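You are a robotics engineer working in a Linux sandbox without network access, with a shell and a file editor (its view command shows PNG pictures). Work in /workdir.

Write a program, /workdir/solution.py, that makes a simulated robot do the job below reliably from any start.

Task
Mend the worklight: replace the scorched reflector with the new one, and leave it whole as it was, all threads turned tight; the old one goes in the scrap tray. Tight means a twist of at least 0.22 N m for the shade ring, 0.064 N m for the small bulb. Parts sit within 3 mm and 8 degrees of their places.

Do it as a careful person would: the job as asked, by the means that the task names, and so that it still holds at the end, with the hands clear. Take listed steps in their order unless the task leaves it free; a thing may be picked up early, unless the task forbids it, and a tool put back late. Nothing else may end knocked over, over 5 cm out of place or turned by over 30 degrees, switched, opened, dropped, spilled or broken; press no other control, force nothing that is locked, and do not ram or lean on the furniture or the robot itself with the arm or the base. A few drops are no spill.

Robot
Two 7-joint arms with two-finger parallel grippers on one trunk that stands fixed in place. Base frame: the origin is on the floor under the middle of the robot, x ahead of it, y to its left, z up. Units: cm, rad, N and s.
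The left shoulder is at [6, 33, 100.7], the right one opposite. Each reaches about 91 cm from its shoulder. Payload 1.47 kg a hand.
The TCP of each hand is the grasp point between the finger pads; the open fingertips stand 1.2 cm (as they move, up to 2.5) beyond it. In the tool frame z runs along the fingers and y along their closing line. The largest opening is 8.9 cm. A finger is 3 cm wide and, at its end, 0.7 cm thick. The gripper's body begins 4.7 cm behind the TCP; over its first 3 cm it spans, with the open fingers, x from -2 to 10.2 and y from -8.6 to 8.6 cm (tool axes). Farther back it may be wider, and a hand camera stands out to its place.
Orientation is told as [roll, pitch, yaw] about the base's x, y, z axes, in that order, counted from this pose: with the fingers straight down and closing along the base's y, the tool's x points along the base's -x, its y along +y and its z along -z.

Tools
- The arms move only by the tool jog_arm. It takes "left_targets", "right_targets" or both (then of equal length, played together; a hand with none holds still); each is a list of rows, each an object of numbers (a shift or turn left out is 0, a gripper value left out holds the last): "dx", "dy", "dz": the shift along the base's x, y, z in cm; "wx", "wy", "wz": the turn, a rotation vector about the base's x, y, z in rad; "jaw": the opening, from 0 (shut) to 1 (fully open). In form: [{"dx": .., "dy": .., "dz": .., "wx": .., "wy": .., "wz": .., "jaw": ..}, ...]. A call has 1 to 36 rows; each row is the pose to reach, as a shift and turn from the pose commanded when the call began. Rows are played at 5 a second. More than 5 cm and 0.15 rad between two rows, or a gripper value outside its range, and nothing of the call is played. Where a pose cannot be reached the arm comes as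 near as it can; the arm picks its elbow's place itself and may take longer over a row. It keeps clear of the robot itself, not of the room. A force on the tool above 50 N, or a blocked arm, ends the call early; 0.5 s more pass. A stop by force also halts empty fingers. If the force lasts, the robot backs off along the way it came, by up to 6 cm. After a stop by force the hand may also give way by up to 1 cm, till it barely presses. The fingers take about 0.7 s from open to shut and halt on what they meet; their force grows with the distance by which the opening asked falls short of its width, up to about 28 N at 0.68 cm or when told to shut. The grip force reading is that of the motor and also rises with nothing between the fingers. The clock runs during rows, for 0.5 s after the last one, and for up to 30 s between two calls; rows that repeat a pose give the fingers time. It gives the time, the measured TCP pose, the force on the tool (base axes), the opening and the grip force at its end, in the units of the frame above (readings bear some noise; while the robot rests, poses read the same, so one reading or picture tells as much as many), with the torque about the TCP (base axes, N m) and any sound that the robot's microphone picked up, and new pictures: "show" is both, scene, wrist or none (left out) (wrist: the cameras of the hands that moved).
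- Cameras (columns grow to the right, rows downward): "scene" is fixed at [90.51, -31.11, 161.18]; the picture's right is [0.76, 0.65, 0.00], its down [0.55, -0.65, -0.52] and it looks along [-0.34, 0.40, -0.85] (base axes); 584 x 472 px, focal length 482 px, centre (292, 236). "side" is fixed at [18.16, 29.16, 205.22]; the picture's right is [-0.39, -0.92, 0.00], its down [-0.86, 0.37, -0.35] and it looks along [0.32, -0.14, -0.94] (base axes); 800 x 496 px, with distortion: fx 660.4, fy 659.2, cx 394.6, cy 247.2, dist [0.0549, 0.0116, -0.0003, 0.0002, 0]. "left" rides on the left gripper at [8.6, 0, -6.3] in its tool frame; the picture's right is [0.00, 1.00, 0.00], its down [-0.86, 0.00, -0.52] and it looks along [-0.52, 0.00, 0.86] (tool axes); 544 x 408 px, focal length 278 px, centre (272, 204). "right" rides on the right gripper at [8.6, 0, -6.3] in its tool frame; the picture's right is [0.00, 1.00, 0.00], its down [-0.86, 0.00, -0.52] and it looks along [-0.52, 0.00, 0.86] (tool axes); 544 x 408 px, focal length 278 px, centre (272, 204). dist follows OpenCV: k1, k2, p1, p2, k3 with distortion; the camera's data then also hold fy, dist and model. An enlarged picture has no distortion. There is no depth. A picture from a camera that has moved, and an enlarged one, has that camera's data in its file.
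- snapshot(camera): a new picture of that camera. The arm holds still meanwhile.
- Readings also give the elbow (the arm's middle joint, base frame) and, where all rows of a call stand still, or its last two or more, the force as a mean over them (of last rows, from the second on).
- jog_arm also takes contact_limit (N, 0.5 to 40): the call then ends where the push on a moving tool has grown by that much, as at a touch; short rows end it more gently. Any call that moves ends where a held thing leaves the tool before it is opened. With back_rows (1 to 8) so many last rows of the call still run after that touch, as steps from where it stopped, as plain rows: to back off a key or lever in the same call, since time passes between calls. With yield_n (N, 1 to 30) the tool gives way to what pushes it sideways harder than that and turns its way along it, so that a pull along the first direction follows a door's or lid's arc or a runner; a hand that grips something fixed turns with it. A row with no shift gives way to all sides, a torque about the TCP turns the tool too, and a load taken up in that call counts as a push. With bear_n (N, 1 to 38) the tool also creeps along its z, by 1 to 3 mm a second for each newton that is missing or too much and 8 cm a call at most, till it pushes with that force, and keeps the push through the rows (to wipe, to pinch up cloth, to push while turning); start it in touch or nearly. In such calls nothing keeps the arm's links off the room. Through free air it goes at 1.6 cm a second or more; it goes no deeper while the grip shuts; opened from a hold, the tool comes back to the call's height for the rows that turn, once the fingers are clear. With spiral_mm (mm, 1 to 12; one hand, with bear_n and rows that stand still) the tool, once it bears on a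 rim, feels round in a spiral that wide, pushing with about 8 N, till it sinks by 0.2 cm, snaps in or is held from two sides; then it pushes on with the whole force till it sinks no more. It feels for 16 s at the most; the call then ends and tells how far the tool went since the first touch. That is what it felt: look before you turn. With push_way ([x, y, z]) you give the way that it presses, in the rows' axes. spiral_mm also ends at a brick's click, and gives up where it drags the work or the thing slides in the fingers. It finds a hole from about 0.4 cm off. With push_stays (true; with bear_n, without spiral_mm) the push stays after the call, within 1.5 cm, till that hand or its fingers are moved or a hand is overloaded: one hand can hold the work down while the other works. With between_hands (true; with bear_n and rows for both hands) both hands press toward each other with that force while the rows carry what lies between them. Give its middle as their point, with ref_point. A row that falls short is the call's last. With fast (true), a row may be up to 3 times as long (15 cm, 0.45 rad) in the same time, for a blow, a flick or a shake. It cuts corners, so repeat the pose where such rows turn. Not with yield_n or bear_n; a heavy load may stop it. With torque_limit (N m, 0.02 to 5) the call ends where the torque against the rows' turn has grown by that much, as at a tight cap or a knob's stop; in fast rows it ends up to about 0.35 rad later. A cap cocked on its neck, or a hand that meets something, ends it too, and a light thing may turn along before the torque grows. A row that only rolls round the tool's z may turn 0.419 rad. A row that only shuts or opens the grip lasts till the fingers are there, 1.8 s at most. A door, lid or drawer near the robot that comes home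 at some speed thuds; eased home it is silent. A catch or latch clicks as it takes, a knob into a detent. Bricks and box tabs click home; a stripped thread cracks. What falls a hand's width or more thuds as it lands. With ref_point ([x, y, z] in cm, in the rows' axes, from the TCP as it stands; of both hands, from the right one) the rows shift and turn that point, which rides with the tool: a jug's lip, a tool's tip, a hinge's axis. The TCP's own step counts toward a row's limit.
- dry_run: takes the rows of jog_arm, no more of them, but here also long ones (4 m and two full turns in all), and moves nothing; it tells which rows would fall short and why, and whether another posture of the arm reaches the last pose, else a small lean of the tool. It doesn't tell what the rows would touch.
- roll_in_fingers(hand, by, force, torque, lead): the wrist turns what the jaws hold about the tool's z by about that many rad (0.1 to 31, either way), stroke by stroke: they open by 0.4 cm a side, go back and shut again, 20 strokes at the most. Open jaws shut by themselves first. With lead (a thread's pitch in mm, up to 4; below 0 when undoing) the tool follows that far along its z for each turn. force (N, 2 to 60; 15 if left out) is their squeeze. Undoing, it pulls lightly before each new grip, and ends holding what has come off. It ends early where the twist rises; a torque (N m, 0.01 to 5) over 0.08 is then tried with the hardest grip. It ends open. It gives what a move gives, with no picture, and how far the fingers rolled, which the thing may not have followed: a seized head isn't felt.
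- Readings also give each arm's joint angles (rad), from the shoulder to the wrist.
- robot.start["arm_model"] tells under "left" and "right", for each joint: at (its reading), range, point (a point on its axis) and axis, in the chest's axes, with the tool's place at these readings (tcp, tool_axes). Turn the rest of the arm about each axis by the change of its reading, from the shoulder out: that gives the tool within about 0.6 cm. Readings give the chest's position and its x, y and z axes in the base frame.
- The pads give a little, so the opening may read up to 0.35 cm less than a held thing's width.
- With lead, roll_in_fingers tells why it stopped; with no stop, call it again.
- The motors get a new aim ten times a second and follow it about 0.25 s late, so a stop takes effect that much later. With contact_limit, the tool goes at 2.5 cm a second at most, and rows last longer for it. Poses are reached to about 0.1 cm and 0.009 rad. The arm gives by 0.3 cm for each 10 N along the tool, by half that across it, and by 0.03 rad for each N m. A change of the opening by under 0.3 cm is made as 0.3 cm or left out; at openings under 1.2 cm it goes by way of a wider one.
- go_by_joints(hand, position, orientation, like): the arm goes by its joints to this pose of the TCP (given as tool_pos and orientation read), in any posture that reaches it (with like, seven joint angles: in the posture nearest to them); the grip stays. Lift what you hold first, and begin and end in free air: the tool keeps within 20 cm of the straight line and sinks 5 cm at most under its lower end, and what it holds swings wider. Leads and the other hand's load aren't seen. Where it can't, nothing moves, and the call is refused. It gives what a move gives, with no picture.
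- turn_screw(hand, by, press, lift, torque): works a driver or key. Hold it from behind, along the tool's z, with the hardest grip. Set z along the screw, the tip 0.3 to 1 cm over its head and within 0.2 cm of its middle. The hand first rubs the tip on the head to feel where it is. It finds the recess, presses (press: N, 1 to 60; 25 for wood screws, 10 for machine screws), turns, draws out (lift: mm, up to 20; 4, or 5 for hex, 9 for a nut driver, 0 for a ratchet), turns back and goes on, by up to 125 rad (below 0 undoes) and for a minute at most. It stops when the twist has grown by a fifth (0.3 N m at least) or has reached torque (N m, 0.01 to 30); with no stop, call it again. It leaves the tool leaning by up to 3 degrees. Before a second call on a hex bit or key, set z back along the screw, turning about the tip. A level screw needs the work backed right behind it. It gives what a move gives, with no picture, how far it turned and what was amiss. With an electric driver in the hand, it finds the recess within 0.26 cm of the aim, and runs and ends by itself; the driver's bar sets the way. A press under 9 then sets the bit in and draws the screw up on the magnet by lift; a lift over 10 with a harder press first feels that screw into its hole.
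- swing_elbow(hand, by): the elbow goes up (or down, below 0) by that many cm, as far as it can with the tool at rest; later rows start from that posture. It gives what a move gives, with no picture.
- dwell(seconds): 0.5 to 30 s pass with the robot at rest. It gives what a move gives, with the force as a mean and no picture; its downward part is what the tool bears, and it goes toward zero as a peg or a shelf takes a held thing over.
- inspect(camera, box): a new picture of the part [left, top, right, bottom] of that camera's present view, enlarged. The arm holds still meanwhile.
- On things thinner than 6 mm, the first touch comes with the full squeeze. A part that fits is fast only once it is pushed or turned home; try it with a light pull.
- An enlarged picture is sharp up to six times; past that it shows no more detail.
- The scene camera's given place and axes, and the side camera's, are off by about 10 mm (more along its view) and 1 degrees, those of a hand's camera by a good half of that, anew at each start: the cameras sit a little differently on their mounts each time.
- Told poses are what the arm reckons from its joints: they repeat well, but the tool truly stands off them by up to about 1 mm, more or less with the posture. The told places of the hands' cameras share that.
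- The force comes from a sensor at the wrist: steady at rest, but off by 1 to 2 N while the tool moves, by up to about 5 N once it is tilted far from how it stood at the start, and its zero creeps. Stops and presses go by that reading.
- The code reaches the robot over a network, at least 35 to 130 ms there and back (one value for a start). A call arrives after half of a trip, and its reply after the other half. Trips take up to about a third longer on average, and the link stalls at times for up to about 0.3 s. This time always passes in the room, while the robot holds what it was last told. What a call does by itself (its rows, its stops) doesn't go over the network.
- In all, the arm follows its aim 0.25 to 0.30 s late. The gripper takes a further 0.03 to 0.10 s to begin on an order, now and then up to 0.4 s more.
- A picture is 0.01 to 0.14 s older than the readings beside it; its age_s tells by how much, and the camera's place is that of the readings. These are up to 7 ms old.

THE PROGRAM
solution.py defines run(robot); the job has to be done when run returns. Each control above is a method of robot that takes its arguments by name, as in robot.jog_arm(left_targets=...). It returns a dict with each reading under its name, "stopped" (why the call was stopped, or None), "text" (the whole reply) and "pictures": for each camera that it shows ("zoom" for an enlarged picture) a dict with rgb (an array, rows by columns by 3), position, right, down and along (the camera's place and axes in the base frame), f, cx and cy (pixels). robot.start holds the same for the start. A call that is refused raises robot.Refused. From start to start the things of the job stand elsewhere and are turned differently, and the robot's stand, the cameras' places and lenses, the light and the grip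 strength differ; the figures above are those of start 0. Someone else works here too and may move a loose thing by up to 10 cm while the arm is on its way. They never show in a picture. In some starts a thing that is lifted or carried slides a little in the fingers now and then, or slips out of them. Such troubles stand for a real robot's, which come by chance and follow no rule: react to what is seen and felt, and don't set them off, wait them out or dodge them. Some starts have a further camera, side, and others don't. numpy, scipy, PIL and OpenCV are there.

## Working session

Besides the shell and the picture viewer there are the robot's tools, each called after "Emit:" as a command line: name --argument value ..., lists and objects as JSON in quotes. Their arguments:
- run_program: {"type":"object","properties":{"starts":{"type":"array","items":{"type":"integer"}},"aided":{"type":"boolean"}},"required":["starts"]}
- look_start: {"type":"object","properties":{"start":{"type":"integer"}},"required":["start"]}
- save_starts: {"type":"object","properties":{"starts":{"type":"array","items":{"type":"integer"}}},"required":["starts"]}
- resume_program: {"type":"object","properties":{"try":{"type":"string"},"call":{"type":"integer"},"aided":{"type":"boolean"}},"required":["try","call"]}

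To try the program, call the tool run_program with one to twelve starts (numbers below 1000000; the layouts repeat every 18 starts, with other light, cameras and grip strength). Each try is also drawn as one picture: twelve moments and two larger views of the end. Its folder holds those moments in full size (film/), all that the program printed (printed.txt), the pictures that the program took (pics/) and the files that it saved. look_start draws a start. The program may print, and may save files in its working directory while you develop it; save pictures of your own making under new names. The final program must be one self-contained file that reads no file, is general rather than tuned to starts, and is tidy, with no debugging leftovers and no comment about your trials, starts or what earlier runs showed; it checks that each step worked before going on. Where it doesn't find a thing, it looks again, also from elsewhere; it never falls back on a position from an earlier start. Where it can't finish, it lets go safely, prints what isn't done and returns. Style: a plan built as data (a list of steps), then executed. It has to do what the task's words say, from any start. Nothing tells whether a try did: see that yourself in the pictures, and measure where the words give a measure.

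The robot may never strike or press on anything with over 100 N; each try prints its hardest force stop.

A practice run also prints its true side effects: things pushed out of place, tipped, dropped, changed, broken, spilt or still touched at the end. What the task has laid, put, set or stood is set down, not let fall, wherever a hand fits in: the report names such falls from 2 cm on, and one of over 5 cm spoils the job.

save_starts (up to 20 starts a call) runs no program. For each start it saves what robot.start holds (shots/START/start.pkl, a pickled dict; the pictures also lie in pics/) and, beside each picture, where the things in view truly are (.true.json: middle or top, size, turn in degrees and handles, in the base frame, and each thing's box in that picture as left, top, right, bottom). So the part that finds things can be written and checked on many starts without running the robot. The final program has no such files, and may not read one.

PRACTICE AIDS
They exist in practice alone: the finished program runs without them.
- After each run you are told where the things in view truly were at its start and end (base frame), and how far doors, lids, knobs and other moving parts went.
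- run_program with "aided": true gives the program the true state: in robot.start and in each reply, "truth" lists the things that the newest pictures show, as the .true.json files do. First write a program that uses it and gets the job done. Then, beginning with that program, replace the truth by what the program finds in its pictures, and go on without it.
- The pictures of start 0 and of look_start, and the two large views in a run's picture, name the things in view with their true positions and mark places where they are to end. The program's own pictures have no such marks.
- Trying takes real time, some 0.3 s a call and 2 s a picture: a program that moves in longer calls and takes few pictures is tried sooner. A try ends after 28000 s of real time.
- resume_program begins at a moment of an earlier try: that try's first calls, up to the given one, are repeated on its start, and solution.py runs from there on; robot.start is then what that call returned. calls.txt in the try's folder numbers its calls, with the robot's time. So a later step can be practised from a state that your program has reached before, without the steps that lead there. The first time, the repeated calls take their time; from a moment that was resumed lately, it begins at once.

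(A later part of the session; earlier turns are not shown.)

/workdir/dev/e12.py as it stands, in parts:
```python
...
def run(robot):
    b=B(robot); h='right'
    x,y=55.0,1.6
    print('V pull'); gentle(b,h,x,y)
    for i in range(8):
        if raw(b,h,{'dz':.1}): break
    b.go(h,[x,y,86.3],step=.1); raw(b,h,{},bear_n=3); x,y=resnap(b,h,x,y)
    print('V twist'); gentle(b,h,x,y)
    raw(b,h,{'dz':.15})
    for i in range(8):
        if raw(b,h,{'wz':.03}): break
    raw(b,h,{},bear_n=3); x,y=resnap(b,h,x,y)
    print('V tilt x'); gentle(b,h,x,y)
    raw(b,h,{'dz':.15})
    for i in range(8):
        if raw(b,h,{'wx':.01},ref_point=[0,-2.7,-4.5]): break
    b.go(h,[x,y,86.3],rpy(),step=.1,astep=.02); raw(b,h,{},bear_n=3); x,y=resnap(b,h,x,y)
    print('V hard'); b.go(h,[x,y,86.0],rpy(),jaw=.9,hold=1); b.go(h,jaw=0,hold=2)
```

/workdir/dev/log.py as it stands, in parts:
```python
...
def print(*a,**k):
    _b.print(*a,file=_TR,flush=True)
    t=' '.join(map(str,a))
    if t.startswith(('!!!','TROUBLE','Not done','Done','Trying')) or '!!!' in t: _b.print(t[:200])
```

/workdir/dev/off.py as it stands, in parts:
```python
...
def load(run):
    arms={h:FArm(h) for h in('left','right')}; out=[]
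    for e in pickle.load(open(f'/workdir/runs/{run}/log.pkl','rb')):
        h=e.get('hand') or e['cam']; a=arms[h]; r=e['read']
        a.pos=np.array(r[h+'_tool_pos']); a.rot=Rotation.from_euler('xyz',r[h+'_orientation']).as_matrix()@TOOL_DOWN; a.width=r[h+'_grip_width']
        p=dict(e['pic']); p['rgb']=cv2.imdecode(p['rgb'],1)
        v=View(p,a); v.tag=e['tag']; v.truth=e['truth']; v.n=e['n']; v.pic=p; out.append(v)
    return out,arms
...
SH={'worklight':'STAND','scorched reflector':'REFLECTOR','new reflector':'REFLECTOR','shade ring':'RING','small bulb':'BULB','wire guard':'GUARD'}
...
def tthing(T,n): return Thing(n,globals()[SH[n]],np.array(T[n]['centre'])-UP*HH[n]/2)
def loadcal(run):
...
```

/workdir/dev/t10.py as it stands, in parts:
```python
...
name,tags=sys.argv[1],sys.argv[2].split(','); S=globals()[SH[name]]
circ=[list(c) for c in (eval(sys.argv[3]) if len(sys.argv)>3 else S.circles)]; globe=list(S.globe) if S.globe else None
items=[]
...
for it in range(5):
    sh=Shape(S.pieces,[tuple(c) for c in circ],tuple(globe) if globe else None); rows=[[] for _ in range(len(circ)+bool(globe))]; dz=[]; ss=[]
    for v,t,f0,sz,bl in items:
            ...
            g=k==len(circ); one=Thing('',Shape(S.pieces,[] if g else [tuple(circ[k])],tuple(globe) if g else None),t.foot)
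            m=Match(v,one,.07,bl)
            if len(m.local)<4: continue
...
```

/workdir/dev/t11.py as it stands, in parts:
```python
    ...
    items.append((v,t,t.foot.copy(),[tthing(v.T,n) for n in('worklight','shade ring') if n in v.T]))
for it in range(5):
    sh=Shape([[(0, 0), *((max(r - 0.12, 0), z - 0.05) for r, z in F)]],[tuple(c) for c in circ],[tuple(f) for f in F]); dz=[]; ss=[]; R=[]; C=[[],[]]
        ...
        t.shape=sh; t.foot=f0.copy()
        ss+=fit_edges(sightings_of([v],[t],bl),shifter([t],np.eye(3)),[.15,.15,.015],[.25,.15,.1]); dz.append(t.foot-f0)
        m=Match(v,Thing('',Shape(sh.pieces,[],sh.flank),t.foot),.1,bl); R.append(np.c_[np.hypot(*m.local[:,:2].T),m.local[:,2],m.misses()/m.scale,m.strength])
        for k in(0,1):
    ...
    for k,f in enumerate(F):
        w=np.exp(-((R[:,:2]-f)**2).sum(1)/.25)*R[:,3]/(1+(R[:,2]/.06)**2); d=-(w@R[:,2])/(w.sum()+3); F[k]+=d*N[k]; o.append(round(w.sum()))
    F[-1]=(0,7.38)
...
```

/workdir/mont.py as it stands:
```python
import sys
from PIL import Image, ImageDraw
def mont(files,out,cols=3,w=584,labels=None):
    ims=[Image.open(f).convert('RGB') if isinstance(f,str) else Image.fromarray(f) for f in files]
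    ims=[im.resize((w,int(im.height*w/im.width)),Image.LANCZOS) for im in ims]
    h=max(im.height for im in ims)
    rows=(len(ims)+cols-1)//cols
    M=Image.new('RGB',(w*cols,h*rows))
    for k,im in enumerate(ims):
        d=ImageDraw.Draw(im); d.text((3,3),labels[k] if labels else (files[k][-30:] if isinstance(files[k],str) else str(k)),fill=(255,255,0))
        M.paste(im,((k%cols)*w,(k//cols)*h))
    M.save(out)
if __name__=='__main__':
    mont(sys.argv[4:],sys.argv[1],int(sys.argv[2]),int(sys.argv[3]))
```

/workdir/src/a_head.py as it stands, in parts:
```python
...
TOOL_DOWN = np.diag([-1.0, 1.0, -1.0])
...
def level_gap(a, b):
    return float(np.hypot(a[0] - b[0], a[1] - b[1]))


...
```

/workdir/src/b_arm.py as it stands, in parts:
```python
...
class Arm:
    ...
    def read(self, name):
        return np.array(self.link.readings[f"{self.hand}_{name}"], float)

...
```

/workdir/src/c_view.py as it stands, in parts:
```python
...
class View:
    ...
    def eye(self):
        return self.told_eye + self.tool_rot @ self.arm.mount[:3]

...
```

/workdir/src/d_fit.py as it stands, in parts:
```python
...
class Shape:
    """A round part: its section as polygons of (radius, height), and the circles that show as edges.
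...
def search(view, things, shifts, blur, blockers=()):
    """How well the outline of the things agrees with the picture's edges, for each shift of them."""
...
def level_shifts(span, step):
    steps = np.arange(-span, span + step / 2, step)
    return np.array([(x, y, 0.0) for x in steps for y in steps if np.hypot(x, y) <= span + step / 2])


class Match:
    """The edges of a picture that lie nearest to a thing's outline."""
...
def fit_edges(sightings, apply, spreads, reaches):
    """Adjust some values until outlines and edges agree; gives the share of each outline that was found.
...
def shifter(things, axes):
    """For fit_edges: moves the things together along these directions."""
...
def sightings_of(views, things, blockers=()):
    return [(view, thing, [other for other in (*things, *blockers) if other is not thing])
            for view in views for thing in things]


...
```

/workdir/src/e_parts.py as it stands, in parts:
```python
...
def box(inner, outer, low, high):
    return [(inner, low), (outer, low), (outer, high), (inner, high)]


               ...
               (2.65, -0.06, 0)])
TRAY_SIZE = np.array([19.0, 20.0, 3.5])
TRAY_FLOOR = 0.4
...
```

```bash
cd /workdir && python - <<'E'
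s=open('dev/t11.py').read()
s=s.replace("ss+=fit_edges(sightings_of([v],[t],bl),shifter([t],np.eye(3)),[.15,.15,.015],[.25,.15,.1]); dz.append(t.foot-f0)",
"ss+=fit_edges(sightings_of([v],[t],bl),shifter([t],np.eye(3)),[.15,.15,.015],[.25,.15,.1]); dz.append((t.foot-f0)@v.tool_rot)\n    mx=np.mean(dz,0)[0]; print(round(mx,3))\n    for v,t,f0,bl in items:\n        t.foot=t.foot-mx*v.tool_rot[:,0]")
s=s.replace("range(5)","range(8)").replace("t.foot),.1,bl)","t.foot),.2,bl)").replace("/.06)**2","/.12)**2")
open('dev/t11.py','w').write(s)
s=open('dev/t10.py').read()
s=s.replace("dz.append(t.foot-f0)\n","dz.append((t.foot-f0)@v.tool_rot)\n    mx=np.mean(dz,0)[0]; print(round(mx,3),end=' ')\n    for v,t,f0,sz,bl in items:\n        t.foot=t.foot-mx*v.tool_rot[:,0]\n").replace(",tuple(globe) if globe else None)",",None)").replace("globe=list(S.globe) if S.globe else None","globe=None").replace("m=Match(v,one,.07,bl)","m=Match(v,one,.09,bl)")
open('dev/t10.py','w').write(s)
E
python dev/t11.py; python dev/t10.py 'wire guard' left,held,above,hover,grip,down;  python dev/t10.py 'shade ring' left,held,above,hover,grip,down; python dev/t10.py 'worklight' 'lamp,hover:shade ring,left:shade ring,hover:scorched reflector,left:new reflector'; python dev/t10.py 'new reflector' 'hover,held,above,left,grip'
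python - <<'E'
exec(open('/workdir/dev/off.py').read())
V,a=load('022_start20'); X=np.array([np.r_[(v.told_eye-v.tool_pos)@v.tool_rot,(v.told_axes@v.tool_rot)[2]] for v in V if v.arm.hand=='left']); print(X.mean(0),X.std(0))
E
```

```text
-0.112
-0.062
-0.032
-0.019
-0.013
-0.011
-0.01
-0.009
36 [-0.009  0.001  0.   ] [0.047 0.086 0.001] [0.85 0.89 0.84 0.79 0.84 0.93 0.94 0.82 0.81 0.67 0.83 0.9  0.96 0.9  0.82 0.89 0.9  0.92 0.9  0.92 0.89 0.75 0.83 0.87 0.95 0.9  0.81 0.94 0.94 0.95 0.96
 0.93 0.93 0.79 0.92 0.91]
[[1.32, 0.4], [1.32, 1.2], [1.34, 2.0], [1.5, 2.69], [1.81, 3.49], [2.09, 4.31], [2.23, 5.1], [2.14, 6.0], [1.65, 6.85], [0.88, 7.34], [0.0, 7.38]] [109, 165, 199, 263, 263, 290, 292, 308, 350, 123, 1] [[1.32, 0.5065273436074094, 1], [1.34, 2.277788432647465, 1]]
0.029 0.009 0.004 0.003 0.003 36 views; shift mean [ 0.003 -0.001 -0.001] sd [0.072 0.047 0.005] support [0.78 0.61 0.48 0.7  0.79 0.85 0.84 0.76 0.72 0.59 0.58 0.7  0.8  0.76 0.61 0.8  0.86 0.88 0.88 0.85 0.8  0.67 0.64 0.76 0.78 0.72 0.6  0.81 0.87 0.89 0.87
 0.83 0.77 0.65 0.6  0.72]
(0.92,7.30,1) n35 sup0.77
(2.71,4.85,1) n56 sup0.68
(2.55,4.85,-1) n55 sup0.72
(2.68,3.56,0) n37 sup0.73
(2.72,1.19,1) n47 sup0.67
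(2.55,1.18,-1) n44 sup0.79
(2.66,-0.20,0) n28 sup0.67
0.005 0.002 0.002 0.001 0.001 35 views; shift mean [ 0.001 -0.033 -0.001] sd [0.061 0.062 0.006] support [0.71 0.76 0.8  0.93 0.83 0.85 0.86 0.84 0.93 0.91 0.83 0.75 0.79 0.77 0.85 0.69 0.89 0.87 0.79 0.89 0.93 0.87 0.81 0.81 0.82 0.89 0.89 0.78 0.8  0.8  0.77
 0.89 0.94 0.87 0.82]
(2.95,0.04,-1) n30 sup0.76
(2.83,1.10,0) n38 sup0.80
(2.43,1.81,0) n59 sup0.85
(2.33,1.92,0) n57 sup0.85
(2.02,1.92,0) n54 sup0.92
(2.00,0.13,1) n22 sup0.44
0.079 0.058 0.036 0.022 0.013 30 views; shift mean [ 0.013 -0.007 -0.   ] sd [0.066 0.084 0.001] support [0.94 0.   0.9  0.8  0.83 0.   0.74 0.93 0.94 0.27 0.94 0.   0.97 0.87 0.85 0.   0.84 0.95 0.96 0.46 0.96 0.   0.7  0.83 0.86 0.   0.85 0.94 0.94 0.14]
(2.01,10.38,1) n39 sup0.82
(1.47,10.49,-1) n32 sup0.79
0.004 0.003 0.002 0.002 0.002 15 views; shift mean [ 0.002  0.052 -0.   ] sd [0.047 0.052 0.002] support [0.99 0.94 0.87 0.89 0.7  0.99 0.84 0.81 0.79 0.72 0.97 0.82 0.85 0.94 0.71]
(6.84,3.00,1) n63 sup0.75
(2.06,0.18,0) n54 sup0.85
[ 8.638 -0.008 -6.378 -0.517  0.001  0.856] [0.025 0.031 0.021 0.001 0.001 0.   ]
```

```bash
cd /workdir && python - <<'E'
exec(open('/workdir/dev/off.py').read())
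L=pickle.load(open('runs/022_start20/log.pkl','rb'))
print(L[20]['pic'].keys())
for e in L[16:34]:
    r=e['read']; h=e['hand']; p=e['pic']; R=Rotation.from_euler('xyz',r[h+'_orientation']).as_matrix()@TOOL_DOWN
    print(e['n'],e['tag'][:12],r[h+'_tool_pos'],r[h+'_orientation'],np.array(p['position']),(np.array(p['position'])-r[h+'_tool_pos'])@R,(np.array([p['right'],p['along']])@R).ravel())
E
head -c 1500 runs/022_start20/calls.txt | tail -c 600; cat runs/022_start20/pics/$(ls runs/022_start20/pics | grep json | sed -n 30p) | head -c 900
```

```text
dict_keys(['position', 'right', 'down', 'along', 'f', 'cx', 'cy', 'age_s', 'rgb'])
39 hover:wire g [61.93, 6.97, 93.37] [-0.002, -0.002, 2.706] [69.75  3.36 99.75] [ 8.6   -0.04  -6.397] [ 0.     1.    -0.002 -0.517  0.002  0.856]
40 hover:wire g [61.93, 6.97, 93.37] [-0.002, -0.002, 2.706] [69.75  3.35 99.74] [ 8.604 -0.03  -6.387] [ 0.     1.    -0.002 -0.517  0.001  0.856]
45 grip:wire gu [61.95, 6.98, 86.4] [-0.002, -0.001, 2.705] [69.79  3.34 92.76] [ 8.637 -0.029 -6.369] [ 0.001  1.    -0.002 -0.517  0.002  0.856]
46 grip:wire gu [61.95, 6.98, 86.4] [-0.002, -0.001, 2.705] [69.79  3.34 92.76] [ 8.637 -0.029 -6.369] [ 0.001  1.    -0.002 -0.517  0.002  0.856]
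51 held:wire gu [61.89, 6.96, 93.91] [-0.002, 0.0, 2.707] [ 69.72   3.34 100.27] [ 8.626 -0.026 -6.36 ] [-0.     1.    -0.002 -0.518  0.002  0.856]
52 held:wire gu [61.89, 6.96, 93.91] [-0.002, 0.0, 2.707] [ 69.72   3.33 100.27] [ 8.631 -0.017 -6.36 ] [-0.     1.    -0.002 -0.518  0.001  0.855]
55 above:wire g [70.02, 19.12, 79.72] [0.002, -0.002, -1.564] [69.97 27.79 86.06] [ 8.657  0.022 -6.357] [ 0.001  1.     0.    -0.518  0.     0.855]
56 above:wire g [70.02, 19.12, 79.72] [0.002, -0.002, -1.564] [69.96 27.76 86.05] [ 8.628  0.011 -6.347] [ 0.     1.     0.001 -0.518 -0.     0.856]
60 down:wire gu [70.11, 19.11, 76.67] [0.0, -0.002, -1.555] [69.98 27.76 83.03] [ 8.638  0.007 -6.377] [ 0.     1.    -0.001 -0.517  0.001  0.856]
61 down:wire gu [70.11, 19.11, 76.67] [0.0, -0.002, -1.555] [69.98 27.76 83.03] [ 8.638  0.007 -6.377] [ 0.     1.    -0.001 -0.517  0.001  0.856]
64 left:wire gu [70.11, 19.08, 83.51] [0.002, -0.002, -1.555] [69.97 27.7  89.87] [ 8.608  0.009 -6.377] [ 0.     1.     0.001 -0.517 -0.001  0.856]
65 left:wire gu [70.11, 19.08, 83.51] [0.002, -0.002, -1.555] [69.97 27.71 89.87] [ 8.618  0.009 -6.377] [ 0.     1.     0.001 -0.517 -0.001  0.856]
68 hover:small  [61.93, 7.05, 92.37] [-0.002, 0.007, 2.707] [69.7   3.44 98.8 ] [ 8.612 -0.01  -6.37 ] [ 0.001  1.    -0.001 -0.518  0.002  0.855]
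69 hover:small  [61.93, 7.05, 92.37] [-0.002, 0.007, 2.707] [69.7   3.43 98.79] [ 8.617 -0.001 -6.36 ] [ 0.002  1.    -0.001 -0.518  0.002  0.855]
76 grip:small b [61.93, 6.97, 85.98] [0.002, -0.004, 2.704] [69.79  3.33 92.37] [ 8.636 -0.021 -6.425] [ 0.     1.     0.    -0.517 -0.     0.856]
77 grip:small b [61.93, 6.97, 85.98] [0.002, -0.004, 2.704] [69.79  3.33 92.37] [ 8.636 -0.021 -6.425] [ 0.     1.     0.    -0.517 -0.     0.856]
79 off:small bu [61.81, 7.01, 87.45] [0.003, -0.012, -0.258] [53.42  9.23 93.74] [ 8.603  0.025 -6.394] [-0.     1.     0.001 -0.517 -0.     0.856]
80 off:small bu [61.81, 7.01, 87.45] [0.003, -0.012, -0.258] [53.42  9.23 93.74] [ 8.603  0.025 -6.394] [-0.     1.     0.001 -0.516 -0.     0.856]

51 80.7 s snapshot
52 80.8 s inspect
53 84.5 s jog_arm
54 86.1 s jog_arm
55 86.1 s snapshot
56 86.2 s inspect
57 87.0 s jog_arm
58 89.0 s jog_arm
59 91.1 s jog_arm
60 91.2 s snapshot
61 91.2 s inspect
62 92.8 s jog_arm
63 94.4 s jog_arm
64 94.5 s snapshot
65 94.5 s inspect
66 96.1 s jog_arm
67 99.7 s jog_arm
68 99.8 s snapshot
69 99.8 s inspect
70 100.6 s jog_arm
71 103.7 s jog_arm
72 104.5 s jog_arm
73 105.4 s jog_arm
74 106.2 s jog_arm
75 108.6 s jog_arm
76 108.6 s snapshot
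77 108.7 s inspect
78 172.8 s roll_in_fingers
79 172.8 s snapshot
80 172.9 s inspect
81 174.3 s jog_arm
82 174.3 s sna{"position": [69.98, 27.76, 83.03], "right": [0.9999, 0.016, 0.0005], "down": [0.0133, -0.8549, 0.5187], "along": [0.0088, -0.5186, -0.8549], "f": 397.7, "cx": 276.3, "cy": 116.0, "age_s": 0.035}
```

```bash
cd /workdir && python - <<'E'
s=open('/workdir/src/e_parts.py').read()
a=s.index('STAND = '); b=s.index('TRAY_SIZE')
s=s[:a]+'''STAND = Shape([box(0, 6, 0, 1.2), box(0, 0.6, 1.2, 7), box(0, 2.4, 7, 8.4), box(1.45, 1.95, 8.4, 10.55)],
              [(2.0, 10.45, 1), (1.45, 10.52, -1)])
REFLECTOR = Shape([[(2.06, 0), (3.3, 0), (6.85, 1.5), (6.85, 3), (6.75, 3), (6.75, 1.55), (3.3, 0.15), (2.06, 0.15)]],
                  [(6.84, 3, 1), (2.06, 0.18, 0)])
RING = Shape([box(2.02, 2.87, 0, 1.1), box(2.02, 2.4, 1.1, 1.9)],
             [(2.94, 0.04, -1), (2.83, 1.1, 0), (2.43, 1.81, 0), (2.33, 1.92, 0), (2.02, 1.92, 0), (2.01, 0.12, 1)])
BULB_FLANK = [(1.32, 0.5), (1.32, 1.2), (1.34, 2.0), (1.5, 2.69), (1.81, 3.49), (2.09, 4.31), (2.23, 5.1), (2.14, 6.0),
              (1.65, 6.85), (0.88, 7.32), (0, 7.4)]
BULB = Shape([[(0, 0), *((max(r - 0.12, 0), z - 0.05) for r, z in BULB_FLANK)]],
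             [(1.32, 0.5, 1), (1.34, 2.27, 1)], BULB_FLANK)
GUARD = Shape([box(2.55, 2.66, 0, 1.15), box(2.55, 2.66, 3.6, 4.85), box(0, 0.9, 6.95, 7.25)],
              [(0.92, 7.29, 1), (2.71, 4.85, 1), (2.55, 4.85, -1), (2.68, 3.57, 0), (2.71, 1.19, 1), (2.55, 1.19, -1),
               (2.66, -0.1, 0)])
'''+s[b:]
open('/workdir/src/e_parts.py','w').write(s)
E
cat > dev/t13.py <<'E'
exec(open('/workdir/dev/off.py').read())
import collections,time
res=collections.defaultdict(list)
def tt(T,n):
    t=tthing(T,n); t.foot[2]=np.mean(T[n]['foot_top_z'])/2+T[n]['centre'][2]/2-t.shape.height/2; return t
for r in('021_start18','022_start20','022_start23','022_start27','022_start24','022_start22','022_start19'):
  V,arms=loadcal(r)
  for v in V:
    tg,_,nm=v.tag.partition(':')
    if v.focal>280 or tg not in('hover','left','grip','lamp','done','cal'): continue
    al=[tt(v.T,n) for n in SH]; t=[a for a in al if a.name==nm][0]; L=al[0]
    lamp=[a for a in al if level_gap(a.foot,L.foot)<.6 and a.foot[2]<82.3]
    on=any(a is t for a in lamp); th=lamp if on else [t]; bl=[a for a in al if not any(a is b for b in th) and level_gap(a.foot,v.tool_pos)<15]
    f0=th[0].foot.copy(); sh=level_shifts(6,.2); t0=time.time(); sc=search(v,th,sh,.13,bl); far=np.linalg.norm(sh,axis=1)>1.2
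    shifter(th,np.eye(3))(sh[~far][sc[~far].argmax()])
    sup=fit_edges(sightings_of([v],th,bl),shifter(th,np.eye(3)[:2]),[.3,.3],[.3,.2,.12])
    e=(th[0].foot-f0)@v.tool_rot
    res[('+'.join(a.name[:3] for a in th),tg if not on else tg[:1]=='g')].append([sc[~far].max(),sc[far].max(),e[0],e[1],max(sup),time.time()-t0])
for k,R in sorted(res.items(),key=str):
    R=np.array(R); print(k,len(R),'score %.2f..%.2f false<%.2f'%(R[:,0].min(),R[:,0].max(),R[:,1].max()),'err',R[:,2:4].mean(0).round(2),R[:,2:4].std(0).round(2),'sup>%.2f'%R[:,4].min(),'t%.1f'%R[:,5].mean())
E
python dev/t13.py
```

```text
('new', 'grip') 5 score 0.68..0.79 false<0.22 err [-0.02  0.08] [0.06 0.07] sup>0.82 t0.1
('new', 'hover') 5 score 0.89..0.96 false<0.20 err [0.04 0.05] [0.07 0.07] sup>0.94 t0.1
('sco', 'left') 5 score 0.84..0.94 false<0.34 err [0.01 0.06] [0.09 0.07] sup>0.79 t0.1
('sha', 'grip') 3 score 0.65..0.72 false<0.31 err [-0.01 -0.04] [0.04 0.05] sup>0.78 t0.2
('sha', 'hover') 4 score 0.66..0.75 false<0.43 err [ 0.03 -0.06] [0.07 0.04] sup>0.72 t0.2
('sha', 'left') 6 score 0.66..0.74 false<0.43 err [-0.   -0.07] [0.05 0.05] sup>0.68 t0.2
('sma', 'grip') 3 score 0.60..0.77 false<0.32 err [-0.02  0.05] [0.03 0.11] sup>0.85 t0.1
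('sma', 'hover') 3 score 0.67..0.73 false<0.27 err [0.01 0.02] [0.01 0.1 ] sup>0.89 t0.1
('sma', 'left') 7 score 0.68..0.79 false<0.29 err [0.02 0.  ] [0.06 0.09] sup>0.82 t0.1
('wir', 'grip') 3 score 0.43..0.54 false<0.15 err [-0.03  0.06] [0.04 0.03] sup>0.72 t0.2
('wir', 'hover') 3 score 0.51..0.56 false<0.13 err [0.07 0.03] [0.06 0.03] sup>0.77 t0.2
('wir', 'left') 7 score 0.48..0.59 false<0.18 err [0.   0.01] [0.07 0.07] sup>0.76 t0.2
('wor', False) 5 score 0.82..0.88 false<0.26 err [ 0.01 -0.13] [0.09 0.03] sup>0.78 t0.1
('wor+new', False) 7 score 0.59..0.74 false<0.13 err [ 0.06 -0.02] [0.06 0.08] sup>0.71 t0.2
('wor+new+sha', False) 6 score 0.75..0.85 false<0.35 err [ 0.09 -0.05] [0.05 0.04] sup>0.95 t0.3
('wor+new+sha+sma', False) 6 score 0.67..0.79 false<0.35 err [ 0.09 -0.05] [0.07 0.05] sup>0.80 t0.3
('wor+new+sha+sma+wir', False) 6 score 0.54..0.61 false<0.26 err [ 0.09 -0.04] [0.04 0.02] sup>0.74 t0.5
('wor+sco', False) 6 score 0.62..0.79 false<0.17 err [-0.01  0.12] [0.08 0.07] sup>0.55 t0.2
('wor+sco', True) 6 score 0.68..0.83 false<0.25 err [-0.04  0.14] [0.04 0.06] sup>0.51 t0.2
('wor+sco+sha', False) 7 score 0.64..0.78 false<0.27 err [ 0.01 -0.03] [0.06 0.08] sup>0.96 t0.3
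('wor+sco+sha', True) 7 score 0.57..0.72 false<0.22 err [-0.07 -0.03] [0.06 0.07] sup>0.74 t0.3
('wor+sco+sha+sma', False) 7 score 0.57..0.68 false<0.28 err [ 0.03 -0.08] [0.07 0.11] sup>0.86 t0.3
('wor+sco+sha+sma', True) 7 score 0.61..0.70 false<0.27 err [ 0.01 -0.03] [0.06 0.07] sup>0.89 t0.3
('wor+sco+sha+sma+wir', False) 49 score 0.48..0.66 false<0.28 err [ 0.02 -0.  ] [0.08 0.08] sup>0.73 t0.5
('wor+sco+sha+sma+wir', True) 7 score 0.45..0.63 false<0.22 err [ 0.   -0.03] [0.06 0.06] sup>0.78 t0.5
```

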